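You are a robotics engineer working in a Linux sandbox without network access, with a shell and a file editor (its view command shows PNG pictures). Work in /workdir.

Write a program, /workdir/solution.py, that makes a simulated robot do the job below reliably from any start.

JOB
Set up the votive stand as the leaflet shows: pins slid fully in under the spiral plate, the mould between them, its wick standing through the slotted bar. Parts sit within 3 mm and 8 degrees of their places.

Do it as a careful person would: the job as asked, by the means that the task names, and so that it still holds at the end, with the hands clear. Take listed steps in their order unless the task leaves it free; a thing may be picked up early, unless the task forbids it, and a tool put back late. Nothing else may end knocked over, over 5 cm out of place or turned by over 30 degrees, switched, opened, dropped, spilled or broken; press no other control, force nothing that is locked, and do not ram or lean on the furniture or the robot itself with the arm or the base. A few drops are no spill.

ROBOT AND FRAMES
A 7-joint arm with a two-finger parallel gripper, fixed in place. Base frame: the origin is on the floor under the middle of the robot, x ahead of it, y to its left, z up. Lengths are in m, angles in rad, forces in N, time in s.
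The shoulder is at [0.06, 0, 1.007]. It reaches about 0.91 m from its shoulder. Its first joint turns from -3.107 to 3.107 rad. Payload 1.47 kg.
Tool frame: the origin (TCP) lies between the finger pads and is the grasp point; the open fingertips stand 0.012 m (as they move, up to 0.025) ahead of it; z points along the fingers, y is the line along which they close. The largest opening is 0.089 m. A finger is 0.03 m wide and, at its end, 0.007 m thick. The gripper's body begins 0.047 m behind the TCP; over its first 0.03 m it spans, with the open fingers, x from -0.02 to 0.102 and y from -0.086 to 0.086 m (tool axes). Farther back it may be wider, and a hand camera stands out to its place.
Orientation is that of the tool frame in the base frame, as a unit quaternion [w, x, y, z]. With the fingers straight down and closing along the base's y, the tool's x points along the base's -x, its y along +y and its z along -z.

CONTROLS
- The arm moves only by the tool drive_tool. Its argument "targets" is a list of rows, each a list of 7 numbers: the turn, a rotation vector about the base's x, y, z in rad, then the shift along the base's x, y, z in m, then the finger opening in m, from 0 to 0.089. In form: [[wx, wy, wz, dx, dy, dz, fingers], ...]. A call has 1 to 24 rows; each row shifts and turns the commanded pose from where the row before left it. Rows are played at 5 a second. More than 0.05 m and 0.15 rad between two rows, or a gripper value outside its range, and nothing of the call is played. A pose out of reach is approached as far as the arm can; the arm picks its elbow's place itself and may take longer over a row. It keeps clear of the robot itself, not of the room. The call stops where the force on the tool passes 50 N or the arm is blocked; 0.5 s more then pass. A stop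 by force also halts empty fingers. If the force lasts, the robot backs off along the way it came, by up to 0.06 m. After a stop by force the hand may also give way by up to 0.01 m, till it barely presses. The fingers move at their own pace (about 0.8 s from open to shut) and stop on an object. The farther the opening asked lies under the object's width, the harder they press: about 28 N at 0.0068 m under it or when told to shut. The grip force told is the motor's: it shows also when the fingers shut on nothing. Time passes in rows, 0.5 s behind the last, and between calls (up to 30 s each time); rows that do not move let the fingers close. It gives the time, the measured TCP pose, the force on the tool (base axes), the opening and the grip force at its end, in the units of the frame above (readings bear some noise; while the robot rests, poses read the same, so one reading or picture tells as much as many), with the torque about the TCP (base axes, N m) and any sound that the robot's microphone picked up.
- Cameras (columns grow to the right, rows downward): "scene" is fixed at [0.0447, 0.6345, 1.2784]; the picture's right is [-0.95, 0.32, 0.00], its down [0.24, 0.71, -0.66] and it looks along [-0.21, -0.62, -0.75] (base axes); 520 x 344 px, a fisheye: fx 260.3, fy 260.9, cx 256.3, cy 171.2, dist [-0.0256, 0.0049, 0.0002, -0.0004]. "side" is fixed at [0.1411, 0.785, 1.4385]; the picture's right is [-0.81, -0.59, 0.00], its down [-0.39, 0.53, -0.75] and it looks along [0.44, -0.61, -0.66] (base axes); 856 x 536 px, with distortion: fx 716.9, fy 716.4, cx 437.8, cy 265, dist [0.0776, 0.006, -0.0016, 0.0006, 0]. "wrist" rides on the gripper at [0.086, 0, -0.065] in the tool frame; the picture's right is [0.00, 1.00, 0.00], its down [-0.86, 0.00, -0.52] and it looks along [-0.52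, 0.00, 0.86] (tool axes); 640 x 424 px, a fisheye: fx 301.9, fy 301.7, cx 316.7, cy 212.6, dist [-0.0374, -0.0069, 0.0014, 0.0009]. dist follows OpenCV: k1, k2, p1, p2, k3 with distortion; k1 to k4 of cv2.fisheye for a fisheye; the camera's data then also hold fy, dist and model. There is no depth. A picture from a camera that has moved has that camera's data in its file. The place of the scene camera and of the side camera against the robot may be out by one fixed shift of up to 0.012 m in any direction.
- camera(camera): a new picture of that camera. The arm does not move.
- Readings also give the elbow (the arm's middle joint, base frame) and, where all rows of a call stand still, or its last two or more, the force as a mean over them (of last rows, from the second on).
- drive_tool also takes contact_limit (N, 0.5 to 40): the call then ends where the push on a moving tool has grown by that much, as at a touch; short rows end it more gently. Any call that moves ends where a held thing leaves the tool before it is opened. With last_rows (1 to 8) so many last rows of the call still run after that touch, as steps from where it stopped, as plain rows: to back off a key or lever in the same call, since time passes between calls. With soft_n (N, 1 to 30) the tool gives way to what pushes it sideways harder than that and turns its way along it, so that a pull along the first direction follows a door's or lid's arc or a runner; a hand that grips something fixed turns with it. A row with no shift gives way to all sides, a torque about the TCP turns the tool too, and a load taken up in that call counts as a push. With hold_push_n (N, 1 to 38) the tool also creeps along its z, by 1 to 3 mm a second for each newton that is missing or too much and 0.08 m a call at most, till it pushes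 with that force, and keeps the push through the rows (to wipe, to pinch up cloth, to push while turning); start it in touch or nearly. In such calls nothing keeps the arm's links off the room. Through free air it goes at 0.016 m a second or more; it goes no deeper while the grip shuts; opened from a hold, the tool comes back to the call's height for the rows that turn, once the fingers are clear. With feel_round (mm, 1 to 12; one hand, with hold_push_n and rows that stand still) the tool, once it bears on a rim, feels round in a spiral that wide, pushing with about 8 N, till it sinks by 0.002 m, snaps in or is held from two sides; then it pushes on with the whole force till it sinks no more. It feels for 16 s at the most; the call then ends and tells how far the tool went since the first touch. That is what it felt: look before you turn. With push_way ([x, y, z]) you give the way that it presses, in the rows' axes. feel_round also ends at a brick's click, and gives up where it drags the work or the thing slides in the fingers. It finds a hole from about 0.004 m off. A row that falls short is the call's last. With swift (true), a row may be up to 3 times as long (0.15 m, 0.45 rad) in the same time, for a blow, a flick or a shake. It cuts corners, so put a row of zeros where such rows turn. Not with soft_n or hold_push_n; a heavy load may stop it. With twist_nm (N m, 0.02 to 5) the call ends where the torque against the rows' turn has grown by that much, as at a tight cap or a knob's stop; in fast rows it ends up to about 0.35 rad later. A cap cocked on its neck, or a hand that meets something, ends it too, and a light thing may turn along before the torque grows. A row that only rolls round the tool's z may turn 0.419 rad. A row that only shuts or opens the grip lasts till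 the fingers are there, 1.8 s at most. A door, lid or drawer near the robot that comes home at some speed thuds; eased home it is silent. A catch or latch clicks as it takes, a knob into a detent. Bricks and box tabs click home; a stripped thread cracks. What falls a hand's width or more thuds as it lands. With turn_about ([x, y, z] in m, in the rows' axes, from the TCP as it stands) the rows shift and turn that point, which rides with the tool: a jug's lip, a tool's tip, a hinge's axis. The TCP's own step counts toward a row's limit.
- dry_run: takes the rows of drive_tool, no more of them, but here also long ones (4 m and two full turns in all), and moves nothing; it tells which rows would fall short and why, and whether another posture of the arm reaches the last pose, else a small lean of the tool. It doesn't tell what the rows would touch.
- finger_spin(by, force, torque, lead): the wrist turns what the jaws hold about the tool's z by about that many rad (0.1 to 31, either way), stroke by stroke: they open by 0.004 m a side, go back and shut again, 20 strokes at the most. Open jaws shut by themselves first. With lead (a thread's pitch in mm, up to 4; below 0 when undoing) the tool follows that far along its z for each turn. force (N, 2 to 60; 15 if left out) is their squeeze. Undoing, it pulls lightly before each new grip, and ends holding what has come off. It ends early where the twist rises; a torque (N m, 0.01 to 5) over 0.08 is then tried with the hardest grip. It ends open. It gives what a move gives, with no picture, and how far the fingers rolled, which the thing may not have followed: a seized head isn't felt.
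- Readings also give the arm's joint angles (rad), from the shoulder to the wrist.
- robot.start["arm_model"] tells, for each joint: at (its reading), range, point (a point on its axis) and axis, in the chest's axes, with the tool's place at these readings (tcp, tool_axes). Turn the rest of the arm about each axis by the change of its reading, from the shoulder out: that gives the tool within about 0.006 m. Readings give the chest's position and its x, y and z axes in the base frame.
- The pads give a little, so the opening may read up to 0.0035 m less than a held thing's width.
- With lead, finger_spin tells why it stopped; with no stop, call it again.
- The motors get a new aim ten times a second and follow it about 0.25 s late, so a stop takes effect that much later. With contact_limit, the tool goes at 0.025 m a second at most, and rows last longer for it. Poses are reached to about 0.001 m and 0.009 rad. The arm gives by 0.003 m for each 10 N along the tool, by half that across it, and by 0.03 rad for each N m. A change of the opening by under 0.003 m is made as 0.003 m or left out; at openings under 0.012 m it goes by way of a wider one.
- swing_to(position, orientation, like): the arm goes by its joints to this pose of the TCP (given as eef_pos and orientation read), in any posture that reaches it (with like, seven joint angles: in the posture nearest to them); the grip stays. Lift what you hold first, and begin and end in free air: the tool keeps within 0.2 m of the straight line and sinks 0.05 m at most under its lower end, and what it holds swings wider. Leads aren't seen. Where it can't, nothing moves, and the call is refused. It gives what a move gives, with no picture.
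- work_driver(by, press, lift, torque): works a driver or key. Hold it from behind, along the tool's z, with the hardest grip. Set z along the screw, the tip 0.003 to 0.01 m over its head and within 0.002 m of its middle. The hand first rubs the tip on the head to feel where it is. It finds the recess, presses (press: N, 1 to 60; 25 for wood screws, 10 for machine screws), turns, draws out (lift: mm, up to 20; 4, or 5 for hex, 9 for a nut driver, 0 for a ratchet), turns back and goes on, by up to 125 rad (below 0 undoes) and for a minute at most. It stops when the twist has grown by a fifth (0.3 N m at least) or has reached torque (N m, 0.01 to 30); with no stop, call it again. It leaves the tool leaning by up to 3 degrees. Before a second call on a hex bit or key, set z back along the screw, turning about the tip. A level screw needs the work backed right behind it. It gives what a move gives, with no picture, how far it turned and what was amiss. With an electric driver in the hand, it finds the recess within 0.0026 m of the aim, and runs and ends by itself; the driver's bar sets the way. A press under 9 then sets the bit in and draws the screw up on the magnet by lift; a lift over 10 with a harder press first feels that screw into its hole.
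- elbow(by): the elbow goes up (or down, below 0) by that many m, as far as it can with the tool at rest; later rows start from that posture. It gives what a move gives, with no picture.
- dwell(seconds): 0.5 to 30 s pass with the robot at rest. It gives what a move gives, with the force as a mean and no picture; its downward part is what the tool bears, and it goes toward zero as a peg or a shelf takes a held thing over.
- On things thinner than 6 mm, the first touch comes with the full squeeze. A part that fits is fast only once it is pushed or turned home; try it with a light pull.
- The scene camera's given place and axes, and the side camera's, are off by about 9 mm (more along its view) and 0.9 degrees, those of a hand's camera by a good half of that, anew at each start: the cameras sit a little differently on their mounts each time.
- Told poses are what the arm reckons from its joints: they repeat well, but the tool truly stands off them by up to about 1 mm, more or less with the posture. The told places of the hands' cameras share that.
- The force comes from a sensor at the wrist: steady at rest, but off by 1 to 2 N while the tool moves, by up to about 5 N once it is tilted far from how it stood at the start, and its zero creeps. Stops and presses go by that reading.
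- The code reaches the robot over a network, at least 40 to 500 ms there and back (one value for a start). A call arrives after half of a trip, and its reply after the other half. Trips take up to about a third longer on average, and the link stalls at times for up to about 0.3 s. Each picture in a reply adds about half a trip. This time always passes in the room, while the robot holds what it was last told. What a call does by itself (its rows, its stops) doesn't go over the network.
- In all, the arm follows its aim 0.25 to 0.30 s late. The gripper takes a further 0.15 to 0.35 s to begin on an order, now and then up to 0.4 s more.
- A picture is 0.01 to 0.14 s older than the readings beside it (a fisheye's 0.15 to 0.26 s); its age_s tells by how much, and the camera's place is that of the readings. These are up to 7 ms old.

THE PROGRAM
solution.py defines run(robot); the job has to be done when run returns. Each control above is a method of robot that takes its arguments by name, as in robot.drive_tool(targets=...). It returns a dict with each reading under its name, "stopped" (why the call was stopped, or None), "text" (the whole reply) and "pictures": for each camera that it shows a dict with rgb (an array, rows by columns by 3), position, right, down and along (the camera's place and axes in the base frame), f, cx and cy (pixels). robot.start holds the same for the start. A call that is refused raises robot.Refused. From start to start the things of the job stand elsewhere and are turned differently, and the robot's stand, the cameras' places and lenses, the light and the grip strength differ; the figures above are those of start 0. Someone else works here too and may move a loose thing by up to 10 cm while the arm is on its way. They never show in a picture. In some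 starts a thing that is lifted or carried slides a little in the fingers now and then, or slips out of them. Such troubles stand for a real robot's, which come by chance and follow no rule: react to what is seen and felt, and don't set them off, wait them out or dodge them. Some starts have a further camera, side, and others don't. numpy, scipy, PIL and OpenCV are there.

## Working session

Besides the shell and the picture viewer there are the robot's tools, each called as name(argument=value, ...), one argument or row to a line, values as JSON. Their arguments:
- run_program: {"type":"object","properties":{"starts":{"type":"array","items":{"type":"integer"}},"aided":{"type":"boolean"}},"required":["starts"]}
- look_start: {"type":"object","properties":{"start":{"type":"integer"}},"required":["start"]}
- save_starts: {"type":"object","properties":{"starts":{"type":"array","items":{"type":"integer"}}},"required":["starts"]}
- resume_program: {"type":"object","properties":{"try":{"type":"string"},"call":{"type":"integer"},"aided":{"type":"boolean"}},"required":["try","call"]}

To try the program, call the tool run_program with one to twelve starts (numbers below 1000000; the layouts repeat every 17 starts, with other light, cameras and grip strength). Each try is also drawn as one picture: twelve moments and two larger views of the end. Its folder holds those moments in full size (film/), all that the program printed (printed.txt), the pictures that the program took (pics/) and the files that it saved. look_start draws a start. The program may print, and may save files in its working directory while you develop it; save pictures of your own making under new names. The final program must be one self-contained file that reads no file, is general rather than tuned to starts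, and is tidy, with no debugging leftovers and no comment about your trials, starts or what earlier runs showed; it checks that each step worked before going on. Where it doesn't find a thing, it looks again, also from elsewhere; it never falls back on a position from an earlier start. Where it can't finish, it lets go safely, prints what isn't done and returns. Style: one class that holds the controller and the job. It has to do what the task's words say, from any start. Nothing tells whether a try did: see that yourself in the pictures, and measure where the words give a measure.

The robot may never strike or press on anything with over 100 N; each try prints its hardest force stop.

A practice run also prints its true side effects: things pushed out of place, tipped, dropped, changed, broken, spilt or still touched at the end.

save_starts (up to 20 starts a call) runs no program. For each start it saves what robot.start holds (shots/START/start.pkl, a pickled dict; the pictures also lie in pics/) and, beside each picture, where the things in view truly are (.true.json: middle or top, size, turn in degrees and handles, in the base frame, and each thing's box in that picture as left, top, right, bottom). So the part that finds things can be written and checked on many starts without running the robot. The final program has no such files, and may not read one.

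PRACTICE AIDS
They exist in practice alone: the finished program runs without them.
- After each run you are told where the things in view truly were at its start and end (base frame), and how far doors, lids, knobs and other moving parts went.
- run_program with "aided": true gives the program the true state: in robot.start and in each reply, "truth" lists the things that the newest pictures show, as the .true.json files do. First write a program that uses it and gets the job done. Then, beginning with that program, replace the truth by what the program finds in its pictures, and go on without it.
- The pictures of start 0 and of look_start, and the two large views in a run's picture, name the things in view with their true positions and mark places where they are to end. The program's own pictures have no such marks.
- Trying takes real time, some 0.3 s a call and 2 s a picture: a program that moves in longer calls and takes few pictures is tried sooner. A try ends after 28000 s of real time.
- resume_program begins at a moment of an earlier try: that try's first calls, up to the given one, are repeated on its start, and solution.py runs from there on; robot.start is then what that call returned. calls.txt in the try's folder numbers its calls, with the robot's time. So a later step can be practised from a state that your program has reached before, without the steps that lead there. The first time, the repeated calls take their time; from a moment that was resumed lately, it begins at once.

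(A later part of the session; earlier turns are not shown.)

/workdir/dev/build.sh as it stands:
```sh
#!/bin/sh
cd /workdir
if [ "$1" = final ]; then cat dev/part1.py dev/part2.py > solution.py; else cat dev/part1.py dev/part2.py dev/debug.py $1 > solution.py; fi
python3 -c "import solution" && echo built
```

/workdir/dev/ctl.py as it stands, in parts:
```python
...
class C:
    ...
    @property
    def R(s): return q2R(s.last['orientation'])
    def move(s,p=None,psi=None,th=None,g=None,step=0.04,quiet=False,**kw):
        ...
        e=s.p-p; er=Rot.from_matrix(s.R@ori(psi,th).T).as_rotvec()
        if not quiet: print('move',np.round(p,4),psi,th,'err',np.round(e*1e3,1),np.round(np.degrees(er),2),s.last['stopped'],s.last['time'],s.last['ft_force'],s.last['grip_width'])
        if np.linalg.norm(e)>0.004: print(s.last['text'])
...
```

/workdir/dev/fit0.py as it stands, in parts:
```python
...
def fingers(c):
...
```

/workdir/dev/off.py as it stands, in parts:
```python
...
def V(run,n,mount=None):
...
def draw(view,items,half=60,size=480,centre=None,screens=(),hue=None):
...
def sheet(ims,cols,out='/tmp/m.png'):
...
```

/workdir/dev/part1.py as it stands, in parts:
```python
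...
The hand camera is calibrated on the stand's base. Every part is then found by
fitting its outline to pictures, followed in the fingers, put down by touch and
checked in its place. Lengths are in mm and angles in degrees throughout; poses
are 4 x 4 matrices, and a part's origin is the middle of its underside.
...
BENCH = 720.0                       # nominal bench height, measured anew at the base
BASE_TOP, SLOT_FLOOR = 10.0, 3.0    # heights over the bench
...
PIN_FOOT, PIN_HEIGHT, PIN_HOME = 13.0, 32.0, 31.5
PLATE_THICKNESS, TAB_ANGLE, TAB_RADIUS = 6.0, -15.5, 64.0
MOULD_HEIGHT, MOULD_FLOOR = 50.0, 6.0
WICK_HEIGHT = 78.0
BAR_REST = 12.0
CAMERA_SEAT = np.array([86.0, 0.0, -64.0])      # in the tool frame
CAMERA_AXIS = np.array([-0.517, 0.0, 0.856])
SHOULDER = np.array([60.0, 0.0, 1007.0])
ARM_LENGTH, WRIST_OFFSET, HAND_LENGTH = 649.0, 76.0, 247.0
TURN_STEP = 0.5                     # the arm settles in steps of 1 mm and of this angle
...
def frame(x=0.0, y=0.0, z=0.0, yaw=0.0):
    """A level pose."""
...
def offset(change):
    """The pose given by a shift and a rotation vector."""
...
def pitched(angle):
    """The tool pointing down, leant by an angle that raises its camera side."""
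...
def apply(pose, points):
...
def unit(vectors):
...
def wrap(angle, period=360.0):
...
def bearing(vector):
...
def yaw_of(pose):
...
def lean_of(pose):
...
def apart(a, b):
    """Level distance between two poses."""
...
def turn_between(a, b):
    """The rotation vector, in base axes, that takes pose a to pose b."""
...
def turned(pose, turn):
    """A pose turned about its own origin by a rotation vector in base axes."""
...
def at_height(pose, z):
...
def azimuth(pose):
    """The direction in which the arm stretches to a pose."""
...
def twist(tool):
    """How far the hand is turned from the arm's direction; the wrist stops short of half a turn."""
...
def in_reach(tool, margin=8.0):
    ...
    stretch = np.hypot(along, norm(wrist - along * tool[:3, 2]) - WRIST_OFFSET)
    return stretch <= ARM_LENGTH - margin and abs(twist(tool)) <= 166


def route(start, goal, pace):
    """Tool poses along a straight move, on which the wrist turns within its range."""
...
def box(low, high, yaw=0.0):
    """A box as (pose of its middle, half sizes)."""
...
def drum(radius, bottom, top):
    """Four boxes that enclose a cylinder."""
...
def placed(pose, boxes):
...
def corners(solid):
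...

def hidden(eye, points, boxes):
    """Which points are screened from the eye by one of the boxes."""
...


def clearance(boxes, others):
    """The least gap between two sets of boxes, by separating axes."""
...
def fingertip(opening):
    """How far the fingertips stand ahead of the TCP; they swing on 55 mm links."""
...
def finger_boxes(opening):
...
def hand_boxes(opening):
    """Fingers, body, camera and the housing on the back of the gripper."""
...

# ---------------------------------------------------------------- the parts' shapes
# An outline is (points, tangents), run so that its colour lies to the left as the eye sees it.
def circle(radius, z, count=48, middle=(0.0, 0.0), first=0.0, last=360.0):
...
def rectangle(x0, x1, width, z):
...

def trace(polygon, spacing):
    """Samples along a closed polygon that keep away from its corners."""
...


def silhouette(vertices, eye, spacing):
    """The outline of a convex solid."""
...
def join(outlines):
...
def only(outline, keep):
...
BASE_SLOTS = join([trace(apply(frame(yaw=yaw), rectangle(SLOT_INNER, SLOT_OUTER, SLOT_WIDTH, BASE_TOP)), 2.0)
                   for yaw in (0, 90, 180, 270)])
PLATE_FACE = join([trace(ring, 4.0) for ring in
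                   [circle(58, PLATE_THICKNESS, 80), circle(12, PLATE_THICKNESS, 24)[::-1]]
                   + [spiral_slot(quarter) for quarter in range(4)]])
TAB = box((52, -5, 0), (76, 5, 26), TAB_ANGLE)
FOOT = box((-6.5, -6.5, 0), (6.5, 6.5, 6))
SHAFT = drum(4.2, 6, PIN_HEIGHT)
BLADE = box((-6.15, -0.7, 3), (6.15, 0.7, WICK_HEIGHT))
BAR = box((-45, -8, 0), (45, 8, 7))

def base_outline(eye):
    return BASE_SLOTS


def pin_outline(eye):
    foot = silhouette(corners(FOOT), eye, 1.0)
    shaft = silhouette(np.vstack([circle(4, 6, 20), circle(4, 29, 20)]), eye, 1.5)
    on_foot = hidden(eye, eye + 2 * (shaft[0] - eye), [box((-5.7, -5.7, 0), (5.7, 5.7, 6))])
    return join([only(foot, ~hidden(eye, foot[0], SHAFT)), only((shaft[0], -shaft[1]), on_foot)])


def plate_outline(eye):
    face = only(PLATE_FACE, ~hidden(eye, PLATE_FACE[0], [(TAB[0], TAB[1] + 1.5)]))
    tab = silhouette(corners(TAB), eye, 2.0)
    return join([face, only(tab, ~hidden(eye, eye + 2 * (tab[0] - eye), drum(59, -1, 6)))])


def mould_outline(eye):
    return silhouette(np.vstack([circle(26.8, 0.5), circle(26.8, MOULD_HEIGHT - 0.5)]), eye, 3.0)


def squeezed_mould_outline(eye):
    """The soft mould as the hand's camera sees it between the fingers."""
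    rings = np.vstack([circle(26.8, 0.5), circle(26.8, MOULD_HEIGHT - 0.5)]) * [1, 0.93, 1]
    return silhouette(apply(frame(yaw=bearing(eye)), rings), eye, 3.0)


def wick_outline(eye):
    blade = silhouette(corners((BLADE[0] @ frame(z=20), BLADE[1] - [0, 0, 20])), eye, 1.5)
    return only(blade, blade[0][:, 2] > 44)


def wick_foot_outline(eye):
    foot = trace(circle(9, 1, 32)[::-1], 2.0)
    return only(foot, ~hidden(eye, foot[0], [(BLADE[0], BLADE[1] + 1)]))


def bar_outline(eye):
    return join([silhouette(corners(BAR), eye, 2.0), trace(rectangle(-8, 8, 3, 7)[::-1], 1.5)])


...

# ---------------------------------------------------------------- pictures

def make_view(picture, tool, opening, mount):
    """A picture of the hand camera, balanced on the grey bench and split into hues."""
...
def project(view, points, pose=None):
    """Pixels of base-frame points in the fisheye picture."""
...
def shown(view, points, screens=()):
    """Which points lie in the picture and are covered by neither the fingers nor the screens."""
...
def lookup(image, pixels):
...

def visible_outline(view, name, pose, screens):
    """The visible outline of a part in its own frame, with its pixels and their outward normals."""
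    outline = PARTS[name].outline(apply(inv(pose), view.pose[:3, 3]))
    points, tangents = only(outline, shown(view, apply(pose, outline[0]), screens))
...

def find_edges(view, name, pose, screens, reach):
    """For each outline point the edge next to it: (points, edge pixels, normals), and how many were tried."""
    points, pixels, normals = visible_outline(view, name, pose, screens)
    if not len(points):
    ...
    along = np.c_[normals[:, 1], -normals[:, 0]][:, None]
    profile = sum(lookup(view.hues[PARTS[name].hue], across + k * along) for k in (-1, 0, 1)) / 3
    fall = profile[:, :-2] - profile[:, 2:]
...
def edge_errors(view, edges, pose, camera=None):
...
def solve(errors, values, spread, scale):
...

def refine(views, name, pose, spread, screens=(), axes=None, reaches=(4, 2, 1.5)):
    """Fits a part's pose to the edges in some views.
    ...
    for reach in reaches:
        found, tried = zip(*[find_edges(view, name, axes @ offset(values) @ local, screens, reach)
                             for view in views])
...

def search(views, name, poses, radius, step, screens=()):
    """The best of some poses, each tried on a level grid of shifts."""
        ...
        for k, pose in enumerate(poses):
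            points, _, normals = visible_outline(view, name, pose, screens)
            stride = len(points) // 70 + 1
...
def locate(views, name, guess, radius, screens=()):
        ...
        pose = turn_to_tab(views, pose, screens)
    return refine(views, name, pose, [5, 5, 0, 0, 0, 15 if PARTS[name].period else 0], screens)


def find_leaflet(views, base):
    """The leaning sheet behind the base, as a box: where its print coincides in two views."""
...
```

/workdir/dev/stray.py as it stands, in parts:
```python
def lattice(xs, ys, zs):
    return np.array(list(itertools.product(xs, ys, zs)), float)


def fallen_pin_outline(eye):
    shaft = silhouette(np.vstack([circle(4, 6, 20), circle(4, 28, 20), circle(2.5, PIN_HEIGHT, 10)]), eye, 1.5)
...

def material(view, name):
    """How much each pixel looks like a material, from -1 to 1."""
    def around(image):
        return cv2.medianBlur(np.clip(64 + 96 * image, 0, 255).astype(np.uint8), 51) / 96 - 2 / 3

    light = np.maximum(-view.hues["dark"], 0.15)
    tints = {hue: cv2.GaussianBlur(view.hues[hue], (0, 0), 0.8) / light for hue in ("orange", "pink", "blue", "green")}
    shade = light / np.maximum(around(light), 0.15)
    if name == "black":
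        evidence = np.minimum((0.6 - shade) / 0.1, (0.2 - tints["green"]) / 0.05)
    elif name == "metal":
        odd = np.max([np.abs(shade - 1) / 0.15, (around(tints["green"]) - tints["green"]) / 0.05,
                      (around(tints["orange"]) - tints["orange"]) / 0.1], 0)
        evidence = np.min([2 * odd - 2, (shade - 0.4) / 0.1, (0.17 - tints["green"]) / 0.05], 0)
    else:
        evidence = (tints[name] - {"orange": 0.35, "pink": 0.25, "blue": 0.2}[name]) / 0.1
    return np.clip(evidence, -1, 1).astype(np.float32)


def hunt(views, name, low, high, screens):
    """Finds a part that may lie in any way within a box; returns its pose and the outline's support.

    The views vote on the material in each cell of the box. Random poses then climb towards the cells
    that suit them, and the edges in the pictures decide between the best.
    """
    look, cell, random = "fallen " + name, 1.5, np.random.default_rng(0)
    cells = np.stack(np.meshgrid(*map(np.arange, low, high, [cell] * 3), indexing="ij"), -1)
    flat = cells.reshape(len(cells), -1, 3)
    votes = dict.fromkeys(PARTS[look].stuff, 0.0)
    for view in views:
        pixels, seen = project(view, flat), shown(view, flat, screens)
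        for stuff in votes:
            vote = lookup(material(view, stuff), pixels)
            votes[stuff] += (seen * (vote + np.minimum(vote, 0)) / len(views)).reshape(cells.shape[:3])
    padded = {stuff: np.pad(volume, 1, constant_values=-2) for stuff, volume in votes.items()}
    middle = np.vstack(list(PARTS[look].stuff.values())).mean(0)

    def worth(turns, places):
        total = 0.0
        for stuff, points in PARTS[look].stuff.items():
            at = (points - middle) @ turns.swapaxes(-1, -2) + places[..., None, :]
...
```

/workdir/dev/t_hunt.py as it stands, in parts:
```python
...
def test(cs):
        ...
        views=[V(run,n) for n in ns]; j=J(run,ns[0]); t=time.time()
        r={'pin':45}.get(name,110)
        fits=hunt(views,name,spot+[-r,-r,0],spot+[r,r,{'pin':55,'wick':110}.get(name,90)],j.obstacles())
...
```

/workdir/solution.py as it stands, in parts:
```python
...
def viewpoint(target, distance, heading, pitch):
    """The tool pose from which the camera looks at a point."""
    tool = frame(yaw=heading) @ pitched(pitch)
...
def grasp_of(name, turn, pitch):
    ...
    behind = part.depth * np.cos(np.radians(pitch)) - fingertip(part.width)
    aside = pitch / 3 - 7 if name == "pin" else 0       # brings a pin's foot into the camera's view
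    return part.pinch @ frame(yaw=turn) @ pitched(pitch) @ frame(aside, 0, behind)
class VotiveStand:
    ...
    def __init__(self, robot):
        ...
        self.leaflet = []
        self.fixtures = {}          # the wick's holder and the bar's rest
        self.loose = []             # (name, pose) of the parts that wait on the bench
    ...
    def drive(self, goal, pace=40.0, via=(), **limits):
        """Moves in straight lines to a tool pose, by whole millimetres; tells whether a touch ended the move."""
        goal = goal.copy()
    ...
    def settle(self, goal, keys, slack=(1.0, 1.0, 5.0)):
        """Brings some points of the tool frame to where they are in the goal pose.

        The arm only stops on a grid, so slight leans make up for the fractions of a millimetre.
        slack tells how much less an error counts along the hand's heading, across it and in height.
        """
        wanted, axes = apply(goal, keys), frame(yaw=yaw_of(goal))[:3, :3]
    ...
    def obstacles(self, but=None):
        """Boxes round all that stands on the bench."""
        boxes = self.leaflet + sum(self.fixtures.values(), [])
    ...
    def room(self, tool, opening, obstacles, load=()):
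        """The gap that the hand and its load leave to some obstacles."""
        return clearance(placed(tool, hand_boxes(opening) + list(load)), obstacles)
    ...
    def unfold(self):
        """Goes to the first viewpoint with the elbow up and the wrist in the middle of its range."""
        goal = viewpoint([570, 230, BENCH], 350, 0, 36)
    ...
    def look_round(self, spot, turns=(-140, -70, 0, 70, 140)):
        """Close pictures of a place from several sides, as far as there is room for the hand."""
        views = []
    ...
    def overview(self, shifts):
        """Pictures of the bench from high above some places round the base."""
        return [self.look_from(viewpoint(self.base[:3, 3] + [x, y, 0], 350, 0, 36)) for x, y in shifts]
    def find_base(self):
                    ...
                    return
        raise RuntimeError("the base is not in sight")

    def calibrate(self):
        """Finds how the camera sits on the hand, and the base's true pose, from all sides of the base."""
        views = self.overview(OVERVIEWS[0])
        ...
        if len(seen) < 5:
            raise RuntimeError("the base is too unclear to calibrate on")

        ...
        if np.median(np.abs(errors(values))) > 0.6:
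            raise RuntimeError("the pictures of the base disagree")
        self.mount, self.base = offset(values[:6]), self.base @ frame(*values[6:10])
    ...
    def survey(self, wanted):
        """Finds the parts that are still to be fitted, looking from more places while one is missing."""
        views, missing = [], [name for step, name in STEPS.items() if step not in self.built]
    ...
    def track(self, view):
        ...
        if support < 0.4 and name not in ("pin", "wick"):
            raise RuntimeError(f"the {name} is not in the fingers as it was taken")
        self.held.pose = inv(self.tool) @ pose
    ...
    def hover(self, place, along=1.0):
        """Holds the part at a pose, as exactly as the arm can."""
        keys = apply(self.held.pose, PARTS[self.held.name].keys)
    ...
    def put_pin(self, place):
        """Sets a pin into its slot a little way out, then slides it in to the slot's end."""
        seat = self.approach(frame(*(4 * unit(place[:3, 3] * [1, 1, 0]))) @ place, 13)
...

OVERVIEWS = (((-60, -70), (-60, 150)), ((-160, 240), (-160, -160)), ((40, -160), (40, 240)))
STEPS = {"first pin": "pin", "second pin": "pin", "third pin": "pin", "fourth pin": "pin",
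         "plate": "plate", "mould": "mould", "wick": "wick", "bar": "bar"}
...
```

View /tmp/m.png

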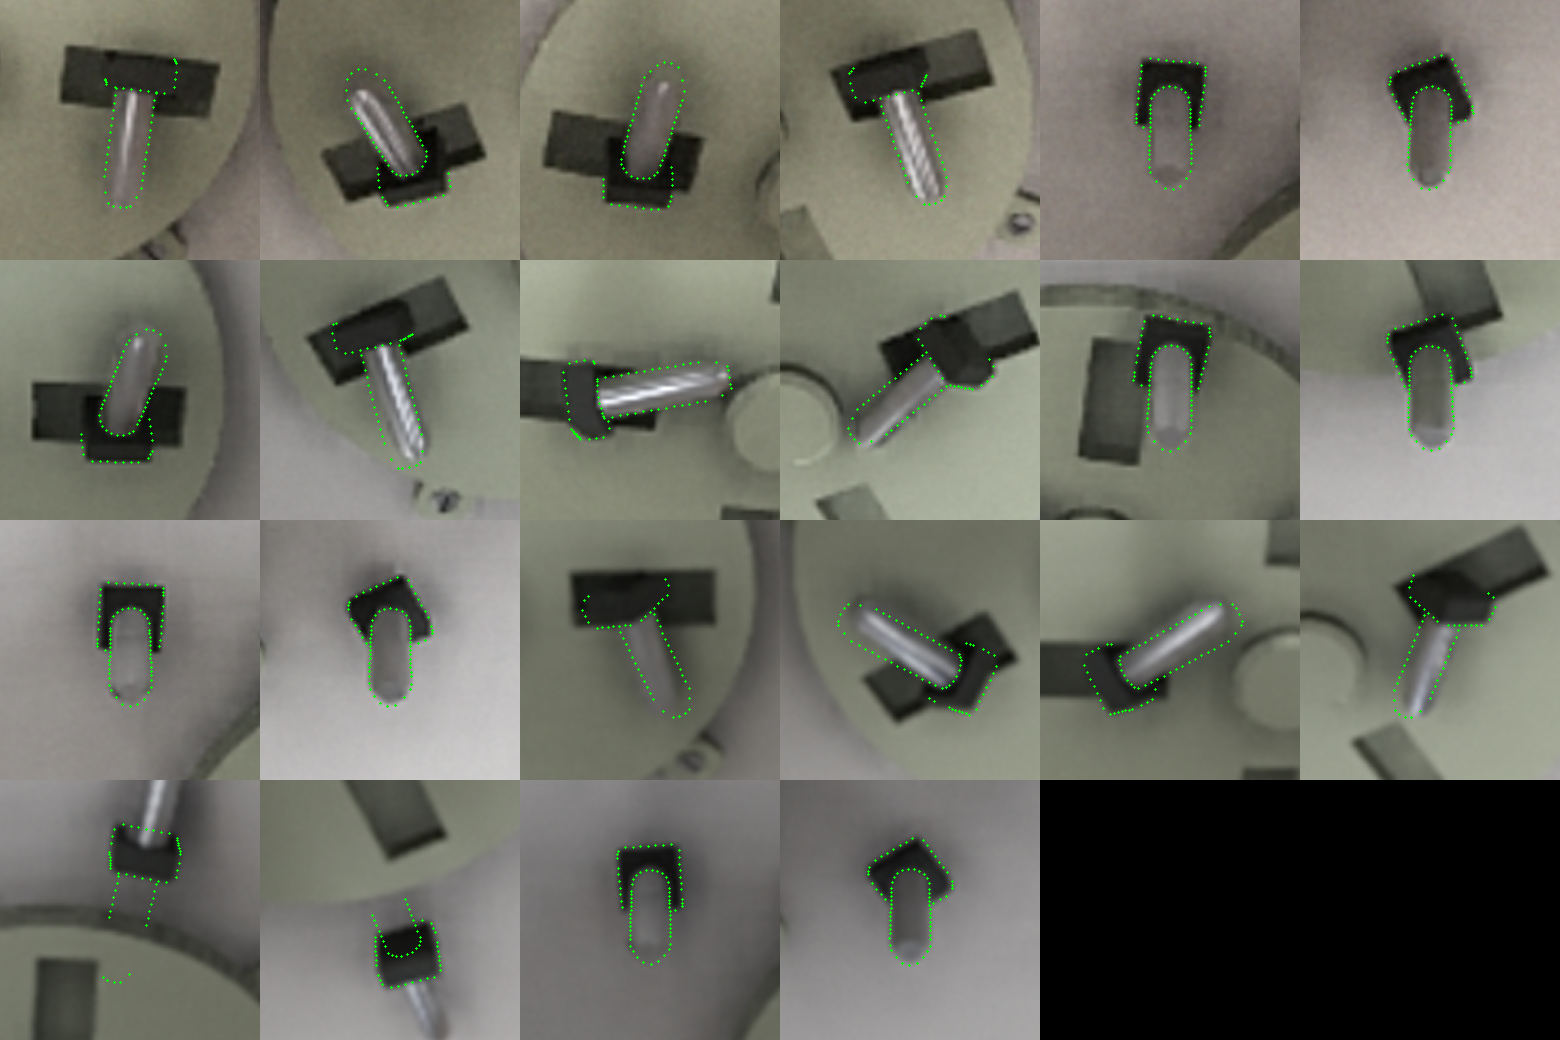

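```bash
cd /workdir; sed -i "s/r={'pin':45}/r={'pin':70}/" dev/t_hunt.py; python3 dev/t_hunt.py 11 4 pin;  python3 dev/t_hunt.py 11 0,3,4 wick,bar,mould
```

```text
(11, 4) pin err [-0.   0.7  0.5] tilt 82/81 0.34/0.70/0.82 0.34/0.69/0.83 9.1s
(11, 4) pin err [ 0.7 -0.3  0.7] tilt 79/82 0.47/0.71/0.82 0.47/0.71/0.84 8.7s
(11, 4) pin err [ 0.8 -0.3  1. ] tilt 78/82 0.43/0.60/0.73 0.42/0.60/0.70 8.5s
(11, 4) pin err [0.3 0.3 1.9] tilt 74/82 0.37/0.44/0.58 0.38/0.43/0.58 8.2s
(11, 0) bar err [-1.4  0.3 -0.7] tilt 3/5 0.85/0.82/0.92 0.86/0.81/0.93 22.4s
(11, 0) mould err [-1.3  0.2 -1.9] tilt 90/90 0.51/0.83/0.78 0.53/0.74/0.80 20.3s
(11, 3) wick err [-157.9  -31.8   25.5] tilt 37/96 0.18/0.67/0.79 0.19/0.65/0.78 27.9s
(11, 3) bar err [-0.8 -0.7  0.6] tilt 102/80 0.83/0.86/0.95 0.83/0.86/0.93 22.5s
(11, 3) mould err [ 0.2 -0.9  0.1] tilt 90/90 0.63/0.70/0.75 0.61/0.73/0.79 20.6s
(11, 4) wick err [-101.3  -32.4   -1.6] tilt 152/0 0.13/0.64/0.78 0.16/0.57/0.79 28.2s
(11, 4) bar err [-0.8  0.3 -0.2] tilt 13/12 0.86/0.92/0.84 0.86/0.92/0.90 20.3s
(11, 4) mould err [-1.1  0.5  0.3] tilt 90/90 0.40/0.67/0.76 0.41/0.65/0.74 19.1s
```

View /tmp/m.png

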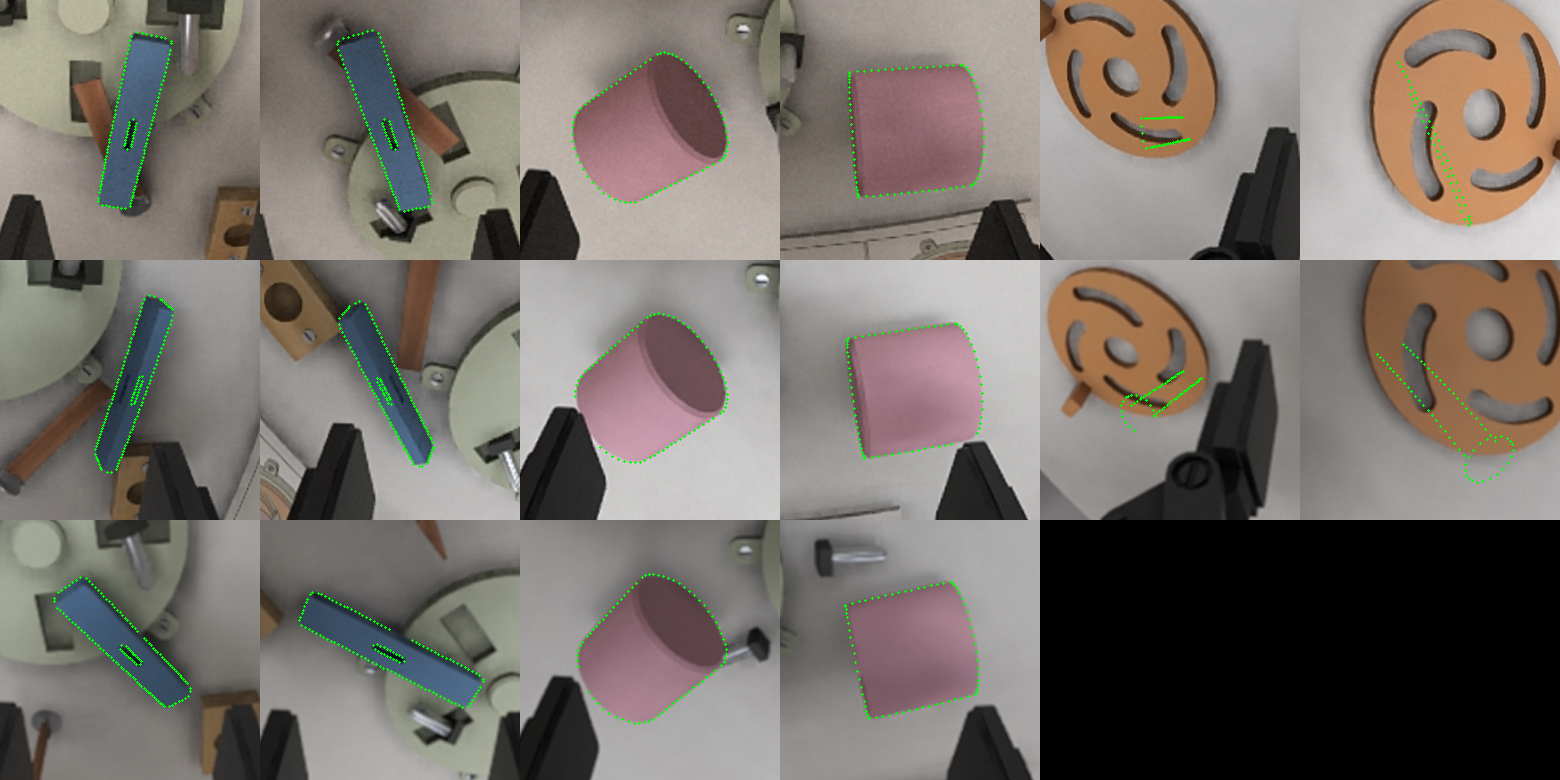

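```bash
cd /workdir; cat > /tmp/a.py <<'E'
import sys; sys.path.insert(0,'/workdir/dev')
from off import *
ims=[]
for run,n in (((11,3),50),((11,4),50),((11,0),46),((10,0),67),((10,2),68),((10,3),67)):
    v=V(run,n); c=(320,200); h=200
    light=-v.hues['dark']
    o=cv2.GaussianBlur(v.hues['orange'],(0,0),.8); p=cv2.GaussianBlur(v.hues['pink'],(0,0),.8)
    v.hues['a']=np.where(o>0.25*light,(p/np.maximum(o,.01)-0.2)*2,-1)
    ims+=[draw(v,[],h,400,c),draw(v,[],h,400,c,hue='a')]
sheet(ims,4)
E
python3 /tmp/a.py
```

```text
(no output)
```

View /tmp/m.png

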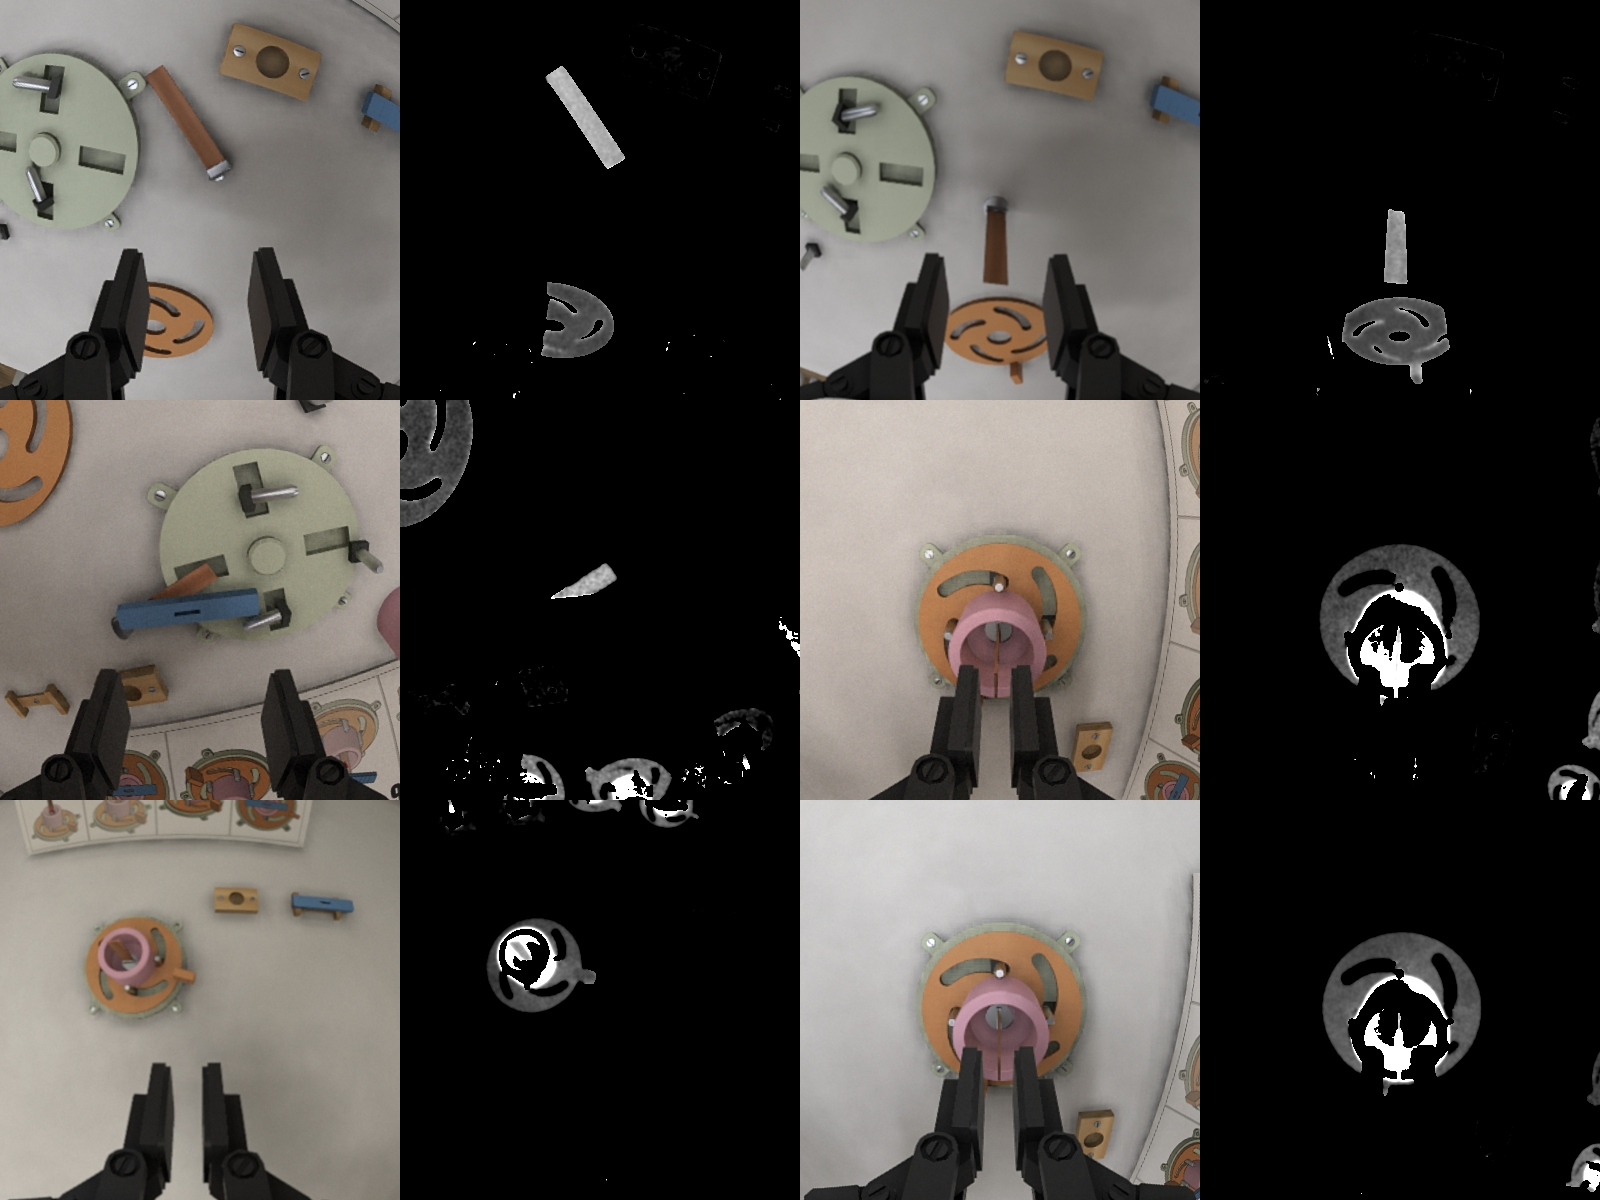

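```bash
cd /workdir; for r in runs/008* runs/009* runs/010*; do echo $r $(grep 'lower touched' $r/printed.txt | awk '{print $NF=="" ? $(NF-1) : $NF}' | tr '\n' ' '); done; python3 - <<'E'
import glob,re,numpy as np
for f in sorted(glob.glob('/workdir/runs/0[01][0189]*/printed.txt')):
    held=False
    for l in open(f):
        m=re.search(r'set_fingers ([\d.]+) -> ([\d.]+) force ([\d.]+)',l)
        if m: held=float(m[3])>5
        m=re.search(r'refine ((?:held )?\w+) \[(\d+)\] \((.*?) yaw (\S+) lean (\S+)\) -> \((.*?) yaw (\S+) lean (\S+)\) support (\S+)',l)
        if m and held and m[1]!='base':
            d=np.array(eval(m[6]))-np.array(eval(m[3]))
            if np.abs(d).max()>1.1 or float(m[9])<0.7 or abs(float(m[8])-float(m[5]))>1.5: print(f[14:26],m[1],m[2],np.round(d,1),m[5],m[8],m[9])
E
grep -h -B6 '!! drive' runs/011_start0/printed.txt | cut -c1-170; grep -n -i -E 'slid|slip|left the' runs/011_start0/calls.txt | cut -c1-250 | head
```

```text
runs/008_start0
runs/008_start1 2.93 2.99 3.65 3.36
runs/008_start2 3.24
runs/008_start3 3.11
runs/009_start1 2.95 3.14 3.11 3.30
runs/009_start3 3.01 3.07 3.16 3.21 11.13
runs/009_start4 3.10 3.39 3.01 2.87 11.25 13.92
runs/010_start0 3.02 3.14 2.90 2.89 11.58 17.31 21.92
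runs/010_start14
runs/010_start2 8.79 8.95 2.78 3.12 3.12 2.95 10.75 16.43 24.46
runs/010_start3 2.92 2.96 3.03 2.93 10.00 16.32 22.06
runs/010_start4 2.95 2.90 3.02 2.94 9.39 15.49 22.26
008_start1/p pin 21 [-0.2  0.8  0. ] 0.3 0.5 0.67
008_start3/p pin 17 [-1.4  0.2 -0. ] 0.2 0.2 0.84
009_start1/p pin 15 [-0.3  0.   0. ] 0.2 0.2 0.69
009_start4/p plate 46 [0.2 0.7 1.3] 0.2 0.3 0.85
009_start4/p mould 54 [-1.3 -0.3 -1.2] 0.3 0.6 0.40
009_start4/p mould 55 [ 0.1 -0.5 -1. ] 0.2 0.7 0.53
010_start0/p pin 23 [0.1 0.4 0.1] 0.3 0.4 0.50
010_start0/p plate 46 [ 0.4 -0.1  1.2] 0.1 0.1 0.79
010_start0/p held wick 63 [ 0.6 -1.8  0.1] 0.2 1.0 0.97
010_start2/p pin 39 [-0.   0.2  0. ] 0.2 0.4 0.62
010_start2/p plate 47 [-0.4 -0.3 -4. ] 0.0 3.0 0.79
010_start2/p held mould 54 [ 0.4 -0.2  0.2] 0.1 0.1 0.61
010_start2/p held mould 55 [-0.1  0.   0.4] 0.2 0.5 0.60
010_start2/p held wick 63 [1.2 0.  0. ] 0.0 0.5 0.90
[ 194.3]    refine pin [29] (517.51,392.52,718.36 yaw 178.5 lean 0.0) -> (517.46,392.50,718.36 yaw 177.5 lean 0.0) support 0.94
[ 197.9] settle miss [0.29 0.24 0.83] turn [0.5  0.48 0.21] 
[ 200.3] drive {'contact_limit': 4} -> (517.50,386.00,756.80 yaw 87.7 lean 0.7) miss [-0.1  0.4 -0.3]  F [-0.1, 0.6, 0.3] w 22.4  
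[ 202.1] set_fingers 0.0 -> 8.2 force 28.4 F [-0.2, 0.5, 0.3] 
[ 204.7] look 30 (517.40,385.40,765.70 yaw 87.7 lean 0.7) w 8.2 F [-0.2, 0.5, 0.0]
[ 204.7]    refine pin [30] (517.56,392.00,727.76 yaw 177.5 lean 0.0) -> (517.92,392.09,727.77 yaw 177.1 lean 0.2) support 1.00
[ 209.2] !! drive raised the arm stopped in row 1: the held thing left the tool; the commanded pose is now the measured one
--
[ 284.4]    refine wick [39, 41] (671.19,175.46,722.36 yaw -91.2 lean 0.0) -> (671.03,175.47,722.36 yaw -91.2 lean 0.0) support 0.82
[ 286.9] settle miss [0.25 0.05 0.13] turn [0.61 0.25 0.49] 
[ 289.4] drive {'contact_limit': 4} -> (671.20,171.20,806.20 yaw 89.2 lean 15.6) miss [-0.1 -0.1 -0.3]  F [-0.2, 0.8, 0.7] w 16.0  
[ 291.2] set_fingers 0.0 -> 1.4 force 23.5 F [0.0, 0.7, 0.6] 
[ 294.1] look 42 (671.40,171.00,824.30 yaw 89.2 lean 15.6) w 1.4 F [-0.2, 0.5, -0.5]
[ 294.1]    refine held wick [42] (671.23,175.17,740.26 yaw -91.2 lean 0.0) -> (671.13,175.26,740.27 yaw -91.2 lean 0.1) support 0.97
[ 296.5] !! drive raised the arm stopped in row 7: the held thing left the tool; the commanded pose is now the measured one
```

```bash
cd /workdir; cp dev/part1.py dev/part1_old.py; cp dev/part2.py dev/part2_old.py; python3 - <<'E'
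p=open('dev/part1.py').read()
a=p.index("# ---------------------------------------------------------------- the parts' shapes")
b=p.index("# ---------------------------------------------------------------- pictures")
head,shapes,pics=p[:a],p[a:b],p[b:]

head=head.replace('''checked in its place. Lengths''','''checked in its place. A part that falls is searched for, stood up and fitted
again. Lengths''').replace('''again. Lengths are in mm and angles in degrees throughout; poses
are 4 x 4 matrices, and a part's origin is the middle of its underside.''','''again. Lengths are in mm and angles in degrees throughout; poses are 4 x 4
matrices, and a part's origin is the middle of its underside.''')
head=head.replace("PLATE_THICKNESS, TAB_ANGLE, TAB_RADIUS = 6.0, -15.5, 64.0","PLATE_THICKNESS, TAB_ANGLE = 6.0, -15.5")
head=head.replace("BAR_REST = 12.0\n","BAR_REST, WICK_REST = 12.0, 4.0     # how high these two wait on their holders\n")
head=head.replace('''    return stretch <= ARM_LENGTH - margin and abs(twist(tool)) <= 166
''','''    return stretch <= ARM_LENGTH - margin and norm(wrist) > 300 and abs(twist(tool)) <= 166


def way_out(tool):
    """The steepest way up on which the open fingers do not move sideways."""
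    return unit([0, 0, 1] - tool[2, 1] * tool[:3, 1])
''')
head=head.replace('''def hidden(eye, points, boxes):''','''def heights(boxes):
    """The lowest and the highest level of some boxes."""
    levels = [corners(solid)[:, 2] for solid in boxes]
    return np.min(levels), np.max(levels)


def hidden(eye, points, boxes):''')

c=shapes.index("def base_outline(eye):")
shapes=shapes[:c].replace('''def trace(polygon''','''def lattice(xs, ys, zs):
    return np.array(list(itertools.product(xs, ys, zs)), float)


def trace(polygon''')+'''def base_outline(eye):
    return BASE_SLOTS


def pin_outline(eye):
    """The black foot and the shaft before it."""
    foot = silhouette(corners(FOOT), eye, 1.0)
    shaft = silhouette(np.vstack([circle(4, 6, 20), circle(4, 29, 20)]), eye, 1.5)
    on_foot = hidden(eye, eye + 2 * (shaft[0] - eye), [box((-5.7, -5.7, 0), (5.7, 5.7, 6))])
    return join([only(foot, ~hidden(eye, foot[0], SHAFT)), only((shaft[0], -shaft[1]), on_foot)])


def whole_pin_outline(eye):
    foot = silhouette(corners(FOOT), eye, 1.5)
    shaft = silhouette(np.vstack([circle(4, 6, 20), circle(4, 28, 20), circle(2.5, PIN_HEIGHT, 10)]), eye, 1.5)
    return join([only(foot, ~hidden(eye, foot[0], SHAFT)), only(shaft, ~hidden(eye, shaft[0], [FOOT]))])


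def pin_top_outline(eye):
    return trace(circle(2.6, PIN_HEIGHT, 14), 2.0)


def plate_outline(eye):
    face = only(PLATE_FACE, ~hidden(eye, PLATE_FACE[0], [(TAB[0], TAB[1] + 1.5)]))
    tab = silhouette(corners(TAB), eye, 2.0)
    return join([face, only(tab, ~hidden(eye, eye + 2 * (tab[0] - eye), drum(59, -1, 6)))])


def mould_outline(eye, squeeze=1.0):
    rings = np.vstack([circle(26.8, 0.5), circle(26.8, MOULD_HEIGHT - 0.5)]) * [1, squeeze, 1]
    return silhouette(apply(frame(yaw=bearing(eye)), rings), eye, 3.0)


def held_mould_outline(eye):
    """The soft mould as the hand's camera sees it between the fingers."""
    return mould_outline(eye, 0.93)


def whole_mould_outline(eye):
    mouth = [trace(circle(21, MOULD_HEIGHT)[::-1], 3.0)] if eye[2] > MOULD_HEIGHT + 20 else []
    return join([mould_outline(eye), *mouth])


def wick_outline(eye):
    """The upper half of the blade, which stands clear of the holder."""
    blade = silhouette(corners((BLADE[0] @ frame(z=20), BLADE[1] - [0, 0, 20])), eye, 1.5)
    return only(blade, blade[0][:, 2] > 44)


def wick_foot_outline(eye):
    foot = trace(circle(9, 1, 32)[::-1], 2.0)
    return only(foot, ~hidden(eye, foot[0], [(BLADE[0], BLADE[1] + 1)]))


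def whole_wick_outline(eye):
    blade = silhouette(corners(BLADE), eye, 3.0)
    foot = silhouette(np.vstack([circle(9, 0, 20), circle(9, 1, 20)]), eye, 2.0)
    return join([only(blade, blade[0][:, 2] > 5), only(foot, ~hidden(eye, foot[0], [BLADE]))])


def bar_outline(eye):
    slot = rectangle(-8, 8, 3, 7)[::-1] if eye[2] > 3.5 else rectangle(-8, 8, 3, 0)
    return join([silhouette(corners(BAR), eye, 2.0), trace(slot, 1.5)])


# How things are recognised: an outline and the hue in which it stands out ("any" takes all edges).
LOOKS = {"base": (base_outline, "dark"), "pin": (pin_outline, "dark"), "plate": (plate_outline, "orange"),
         "mould": (mould_outline, "pink"), "wick": (wick_outline, "orange"), "bar": (bar_outline, "blue"),
         "held mould": (held_mould_outline, "pink"), "held wick": (wick_foot_outline, "orange"),
         "stray pin": (whole_pin_outline, "any"), "stray mould": (whole_mould_outline, "any"),
         "stray wick": (whole_wick_outline, "any"),
         "seated pin": (pin_top_outline, "blue"), "seated wick": (whole_wick_outline, "any")}


def look_of(state, name):
    return f"{state} {name}" if f"{state} {name}" in LOOKS else name


# solid: boxes round the part; stuff: points inside it, by material; middle: its middle's height;
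# period: the turn after which it looks the same; steady: the lean from which it rights itself;
# keys: what has to fit; width, gape, shut: the opening on it, before it and asked for to hold it;
# pinch, depth: the middle of the patch that the pads hold, and its reach above and below that;
# slides: how it may shift and turn in the fingers; holds: for a lying part, places on its long
# axis, each with the depth to which the pads pass it.
PARTS = {
    "pin": SimpleNamespace(
        solid=[FOOT, box((-4, -4, 0), (4, 4, PIN_HEIGHT))],
        stuff={"black": lattice((-5, 0, 5), (-5, 0, 5), (1.5, 4.5)),
               "metal": lattice((-1.6, 1.6), (-1.6, 1.6), range(9, 31, 4))},
        middle=16.0, period=90, steady=15, keys=circle(6.5, 0, 4), width=8.0, gape=22.0, shut=0.0,
        pinch=frame(z=23), depth=9.0, slides=[1, 0.6, 0.3, 0.3, 1, 4],
        holds=[(22, 3), (28.5, 2.7), (24, 1.5), (3, 1), (3, -2)]),
    "plate": SimpleNamespace(
        solid=drum(58, 0, PLATE_THICKNESS) + [TAB],
        stuff={"orange": np.vstack([circle(16, 3, 8), circle(55, 3, 20),
                                    apply(TAB[0], lattice((-8, 0, 9), [0], (-10, 0, 10)))])},
        middle=3.0, period=360, steady=30, keys=circle(PIN_HOME, 0, 4), width=10.0, gape=24.0, shut=2.0,
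        pinch=TAB[0] @ frame(z=4.5, yaw=180), depth=8.5, slides=[1, 1, 1, 1, 2, 1], holds=[]),
    "mould": SimpleNamespace(
        solid=drum(27, 0, MOULD_HEIGHT), stuff={"pink": np.vstack([circle(25.5, z, 16) for z in (1.5, 48.5)])},
        middle=25.0, period=0, steady=20, keys=circle(8, 0, 4), width=50.0, gape=70.0, shut=46.0,
        pinch=frame(z=41), depth=9.0, slides=[1, 0.6, 1, 0.5, 1, 0], holds=[(12, 12), (25, 12), (38, 12), (25, 5)]),
    "wick": SimpleNamespace(
        solid=[box((-9, -9, 0), (9, 9, 2)), BLADE], stuff={"brown": lattice((-5, 5), [0], np.linspace(10, 77, 14))},
        middle=39.0, period=180, steady=15, keys=circle(9, 0, 4), width=1.4, gape=24.0, shut=0.0,
        pinch=frame(z=69), depth=9.0, slides=[1, 0.6, 0.3, 0.5, 1, 0.5],
        holds=[(along, bite) for along in (10, 22, 36, 50, 68) for bite in (3.5, 2)]),
    "bar": SimpleNamespace(
        solid=[BAR], stuff={"blue": lattice(np.linspace(-44, 44, 8), (-7, 7), (1, 6))},
        middle=3.5, period=180, steady=56, keys=circle(7, 0, 2), width=16.0, gape=28.0, shut=0.0,
        pinch=frame(z=4.75), depth=2.25, slides=[1, 0.6, 1, 1, 2, 1],
        holds=[(along, -2) for along in (0, -28, 28)]),
}


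'''
pics=pics.replace("def visible_outline(view, name, pose, screens):","def visible_outline(view, look, pose, screens):").replace("PARTS[name].outline(apply","LOOKS[look][0](apply")
pics=pics.replace("def find_edges(view, name, pose, screens, reach):","def find_edges(view, look, pose, screens, reach):").replace("    points, pixels, normals = visible_outline(view, name, pose, screens)","    points, pixels, normals = visible_outline(view, look, pose, screens)")
pics=pics.replace("view.hues[PARTS[name].hue]","view.hues[LOOKS[look][1]]")
pics=pics.replace("def refine(views, name, pose,","def refine(views, look, pose,").replace("find_edges(view, name, axes @","find_edges(view, look, axes @")
pics=pics.replace("def search(views, name, poses,","def search(views, look, poses,").replace("points, _, normals = visible_outline(view, name, pose","points, _, normals = visible_outline(view, look, pose")
pics=pics.replace("def find_leaflet(views, base):",'''def material(view, name):
    """How much each pixel looks like a material, from -1 to 1."""
    def around(image):
        return cv2.medianBlur(np.clip(64 + 96 * image, 0, 255).astype(np.uint8), 51) / 96 - 2 / 3

    light = np.maximum(-view.hues["dark"], 0.15)
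    orange, pink, blue = (cv2.GaussianBlur(view.hues[hue], (0, 0), 0.8) / light for hue in ("orange", "pink", "blue"))
    shade = light / np.maximum(around(light), 0.15)
    odd = np.max([np.abs(shade - 1) / 0.15, (pink - around(pink)) / 0.05, (around(orange) - orange) / 0.1], 0)
    tests = {"black": [(0.6 - shade) / 0.1, (pink + 0.2) / 0.05],
             "metal": [2 * odd - 2, (shade - 0.4) / 0.1, (pink + 0.17) / 0.05],
             "orange": [(orange - 0.5) / 0.1], "pink": [(pink - 0.25) / 0.1], "blue": [(blue - 0.2) / 0.1],
             "brown": [(orange - 0.3) / 0.1, (pink - 0.19 * orange) / 0.05, (0.7 * orange - pink) / 0.1]}
    return np.clip(np.min(tests[name], 0), -1, 1).astype(np.float32)


def hunt(views, name, low, high, screens):
    """Finds a part that may lie in any way between two corners; returns its pose and how sure that is.

    The views vote on the material in each cell of that space. Random poses then climb towards the
    cells that suit them, and the edges in the pictures decide between the best.
    """
    part, random = PARTS[name], np.random.default_rng(0)
    cell = max(1.5, np.cbrt(np.prod(high - low) / 5e5))
    cells = np.stack(np.meshgrid(*map(np.arange, low, high, [cell] * 3), indexing="ij"), -1)
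    flat, middle = cells.reshape(len(cells), -1, 3), np.array([0, 0, part.middle])
    votes = dict.fromkeys(part.stuff, 0.0)
    for view in views:
        pixels, seen = project(view, flat), shown(view, flat, screens)
        for stuff in votes:
            vote = lookup(material(view, stuff), pixels)
            votes[stuff] += (seen * (vote + np.minimum(vote, 0)) / len(views)).reshape(cells.shape[:3])
    walled = {stuff: np.pad(volume, 1, constant_values=-2) for stuff, volume in votes.items()}

    def worth(turns, places):
        total = 0.0
        for stuff, points in part.stuff.items():
            at = (points - middle) @ turns.swapaxes(-1, -2) + places[..., None, :]
            index = np.clip(np.rint((at - low) / cell).astype(int) + 1, 0, np.array(cells.shape[:3]) + 1)
            total += walled[stuff][index[..., 0], index[..., 1], index[..., 2]].mean(-1)
        return total / len(walled)

    stuff, points = next(iter(part.stuff.items()))
    odds = np.maximum(votes[stuff].ravel(), 0).astype(float) ** 2 + 1e-9
    turns = Rotation.from_quat(random.normal(size=(40000, 4))).as_matrix()
    places = (random.choice(cells.reshape(-1, 3), len(turns), p=odds / odds.sum())
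              - (turns @ random.choice(points - middle, len(turns))[..., None])[..., 0])
    for count, size in zip((600, 600, 300, 300, *[150] * 12), np.geomspace(5, 0.6, 16)):
        best = np.argsort(-worth(turns, places))[:count]
        steps = size * random.normal(size=(count, 40, 6)) * (np.arange(40) > 0)[:, None]
        nudges = Rotation.from_rotvec(3 * steps[..., 3:].reshape(-1, 3), degrees=True).as_matrix()
        turns, places = nudges.reshape(count, 40, 3, 3) @ turns[best, None], places[best, None] + 0.6 * steps[..., :3]
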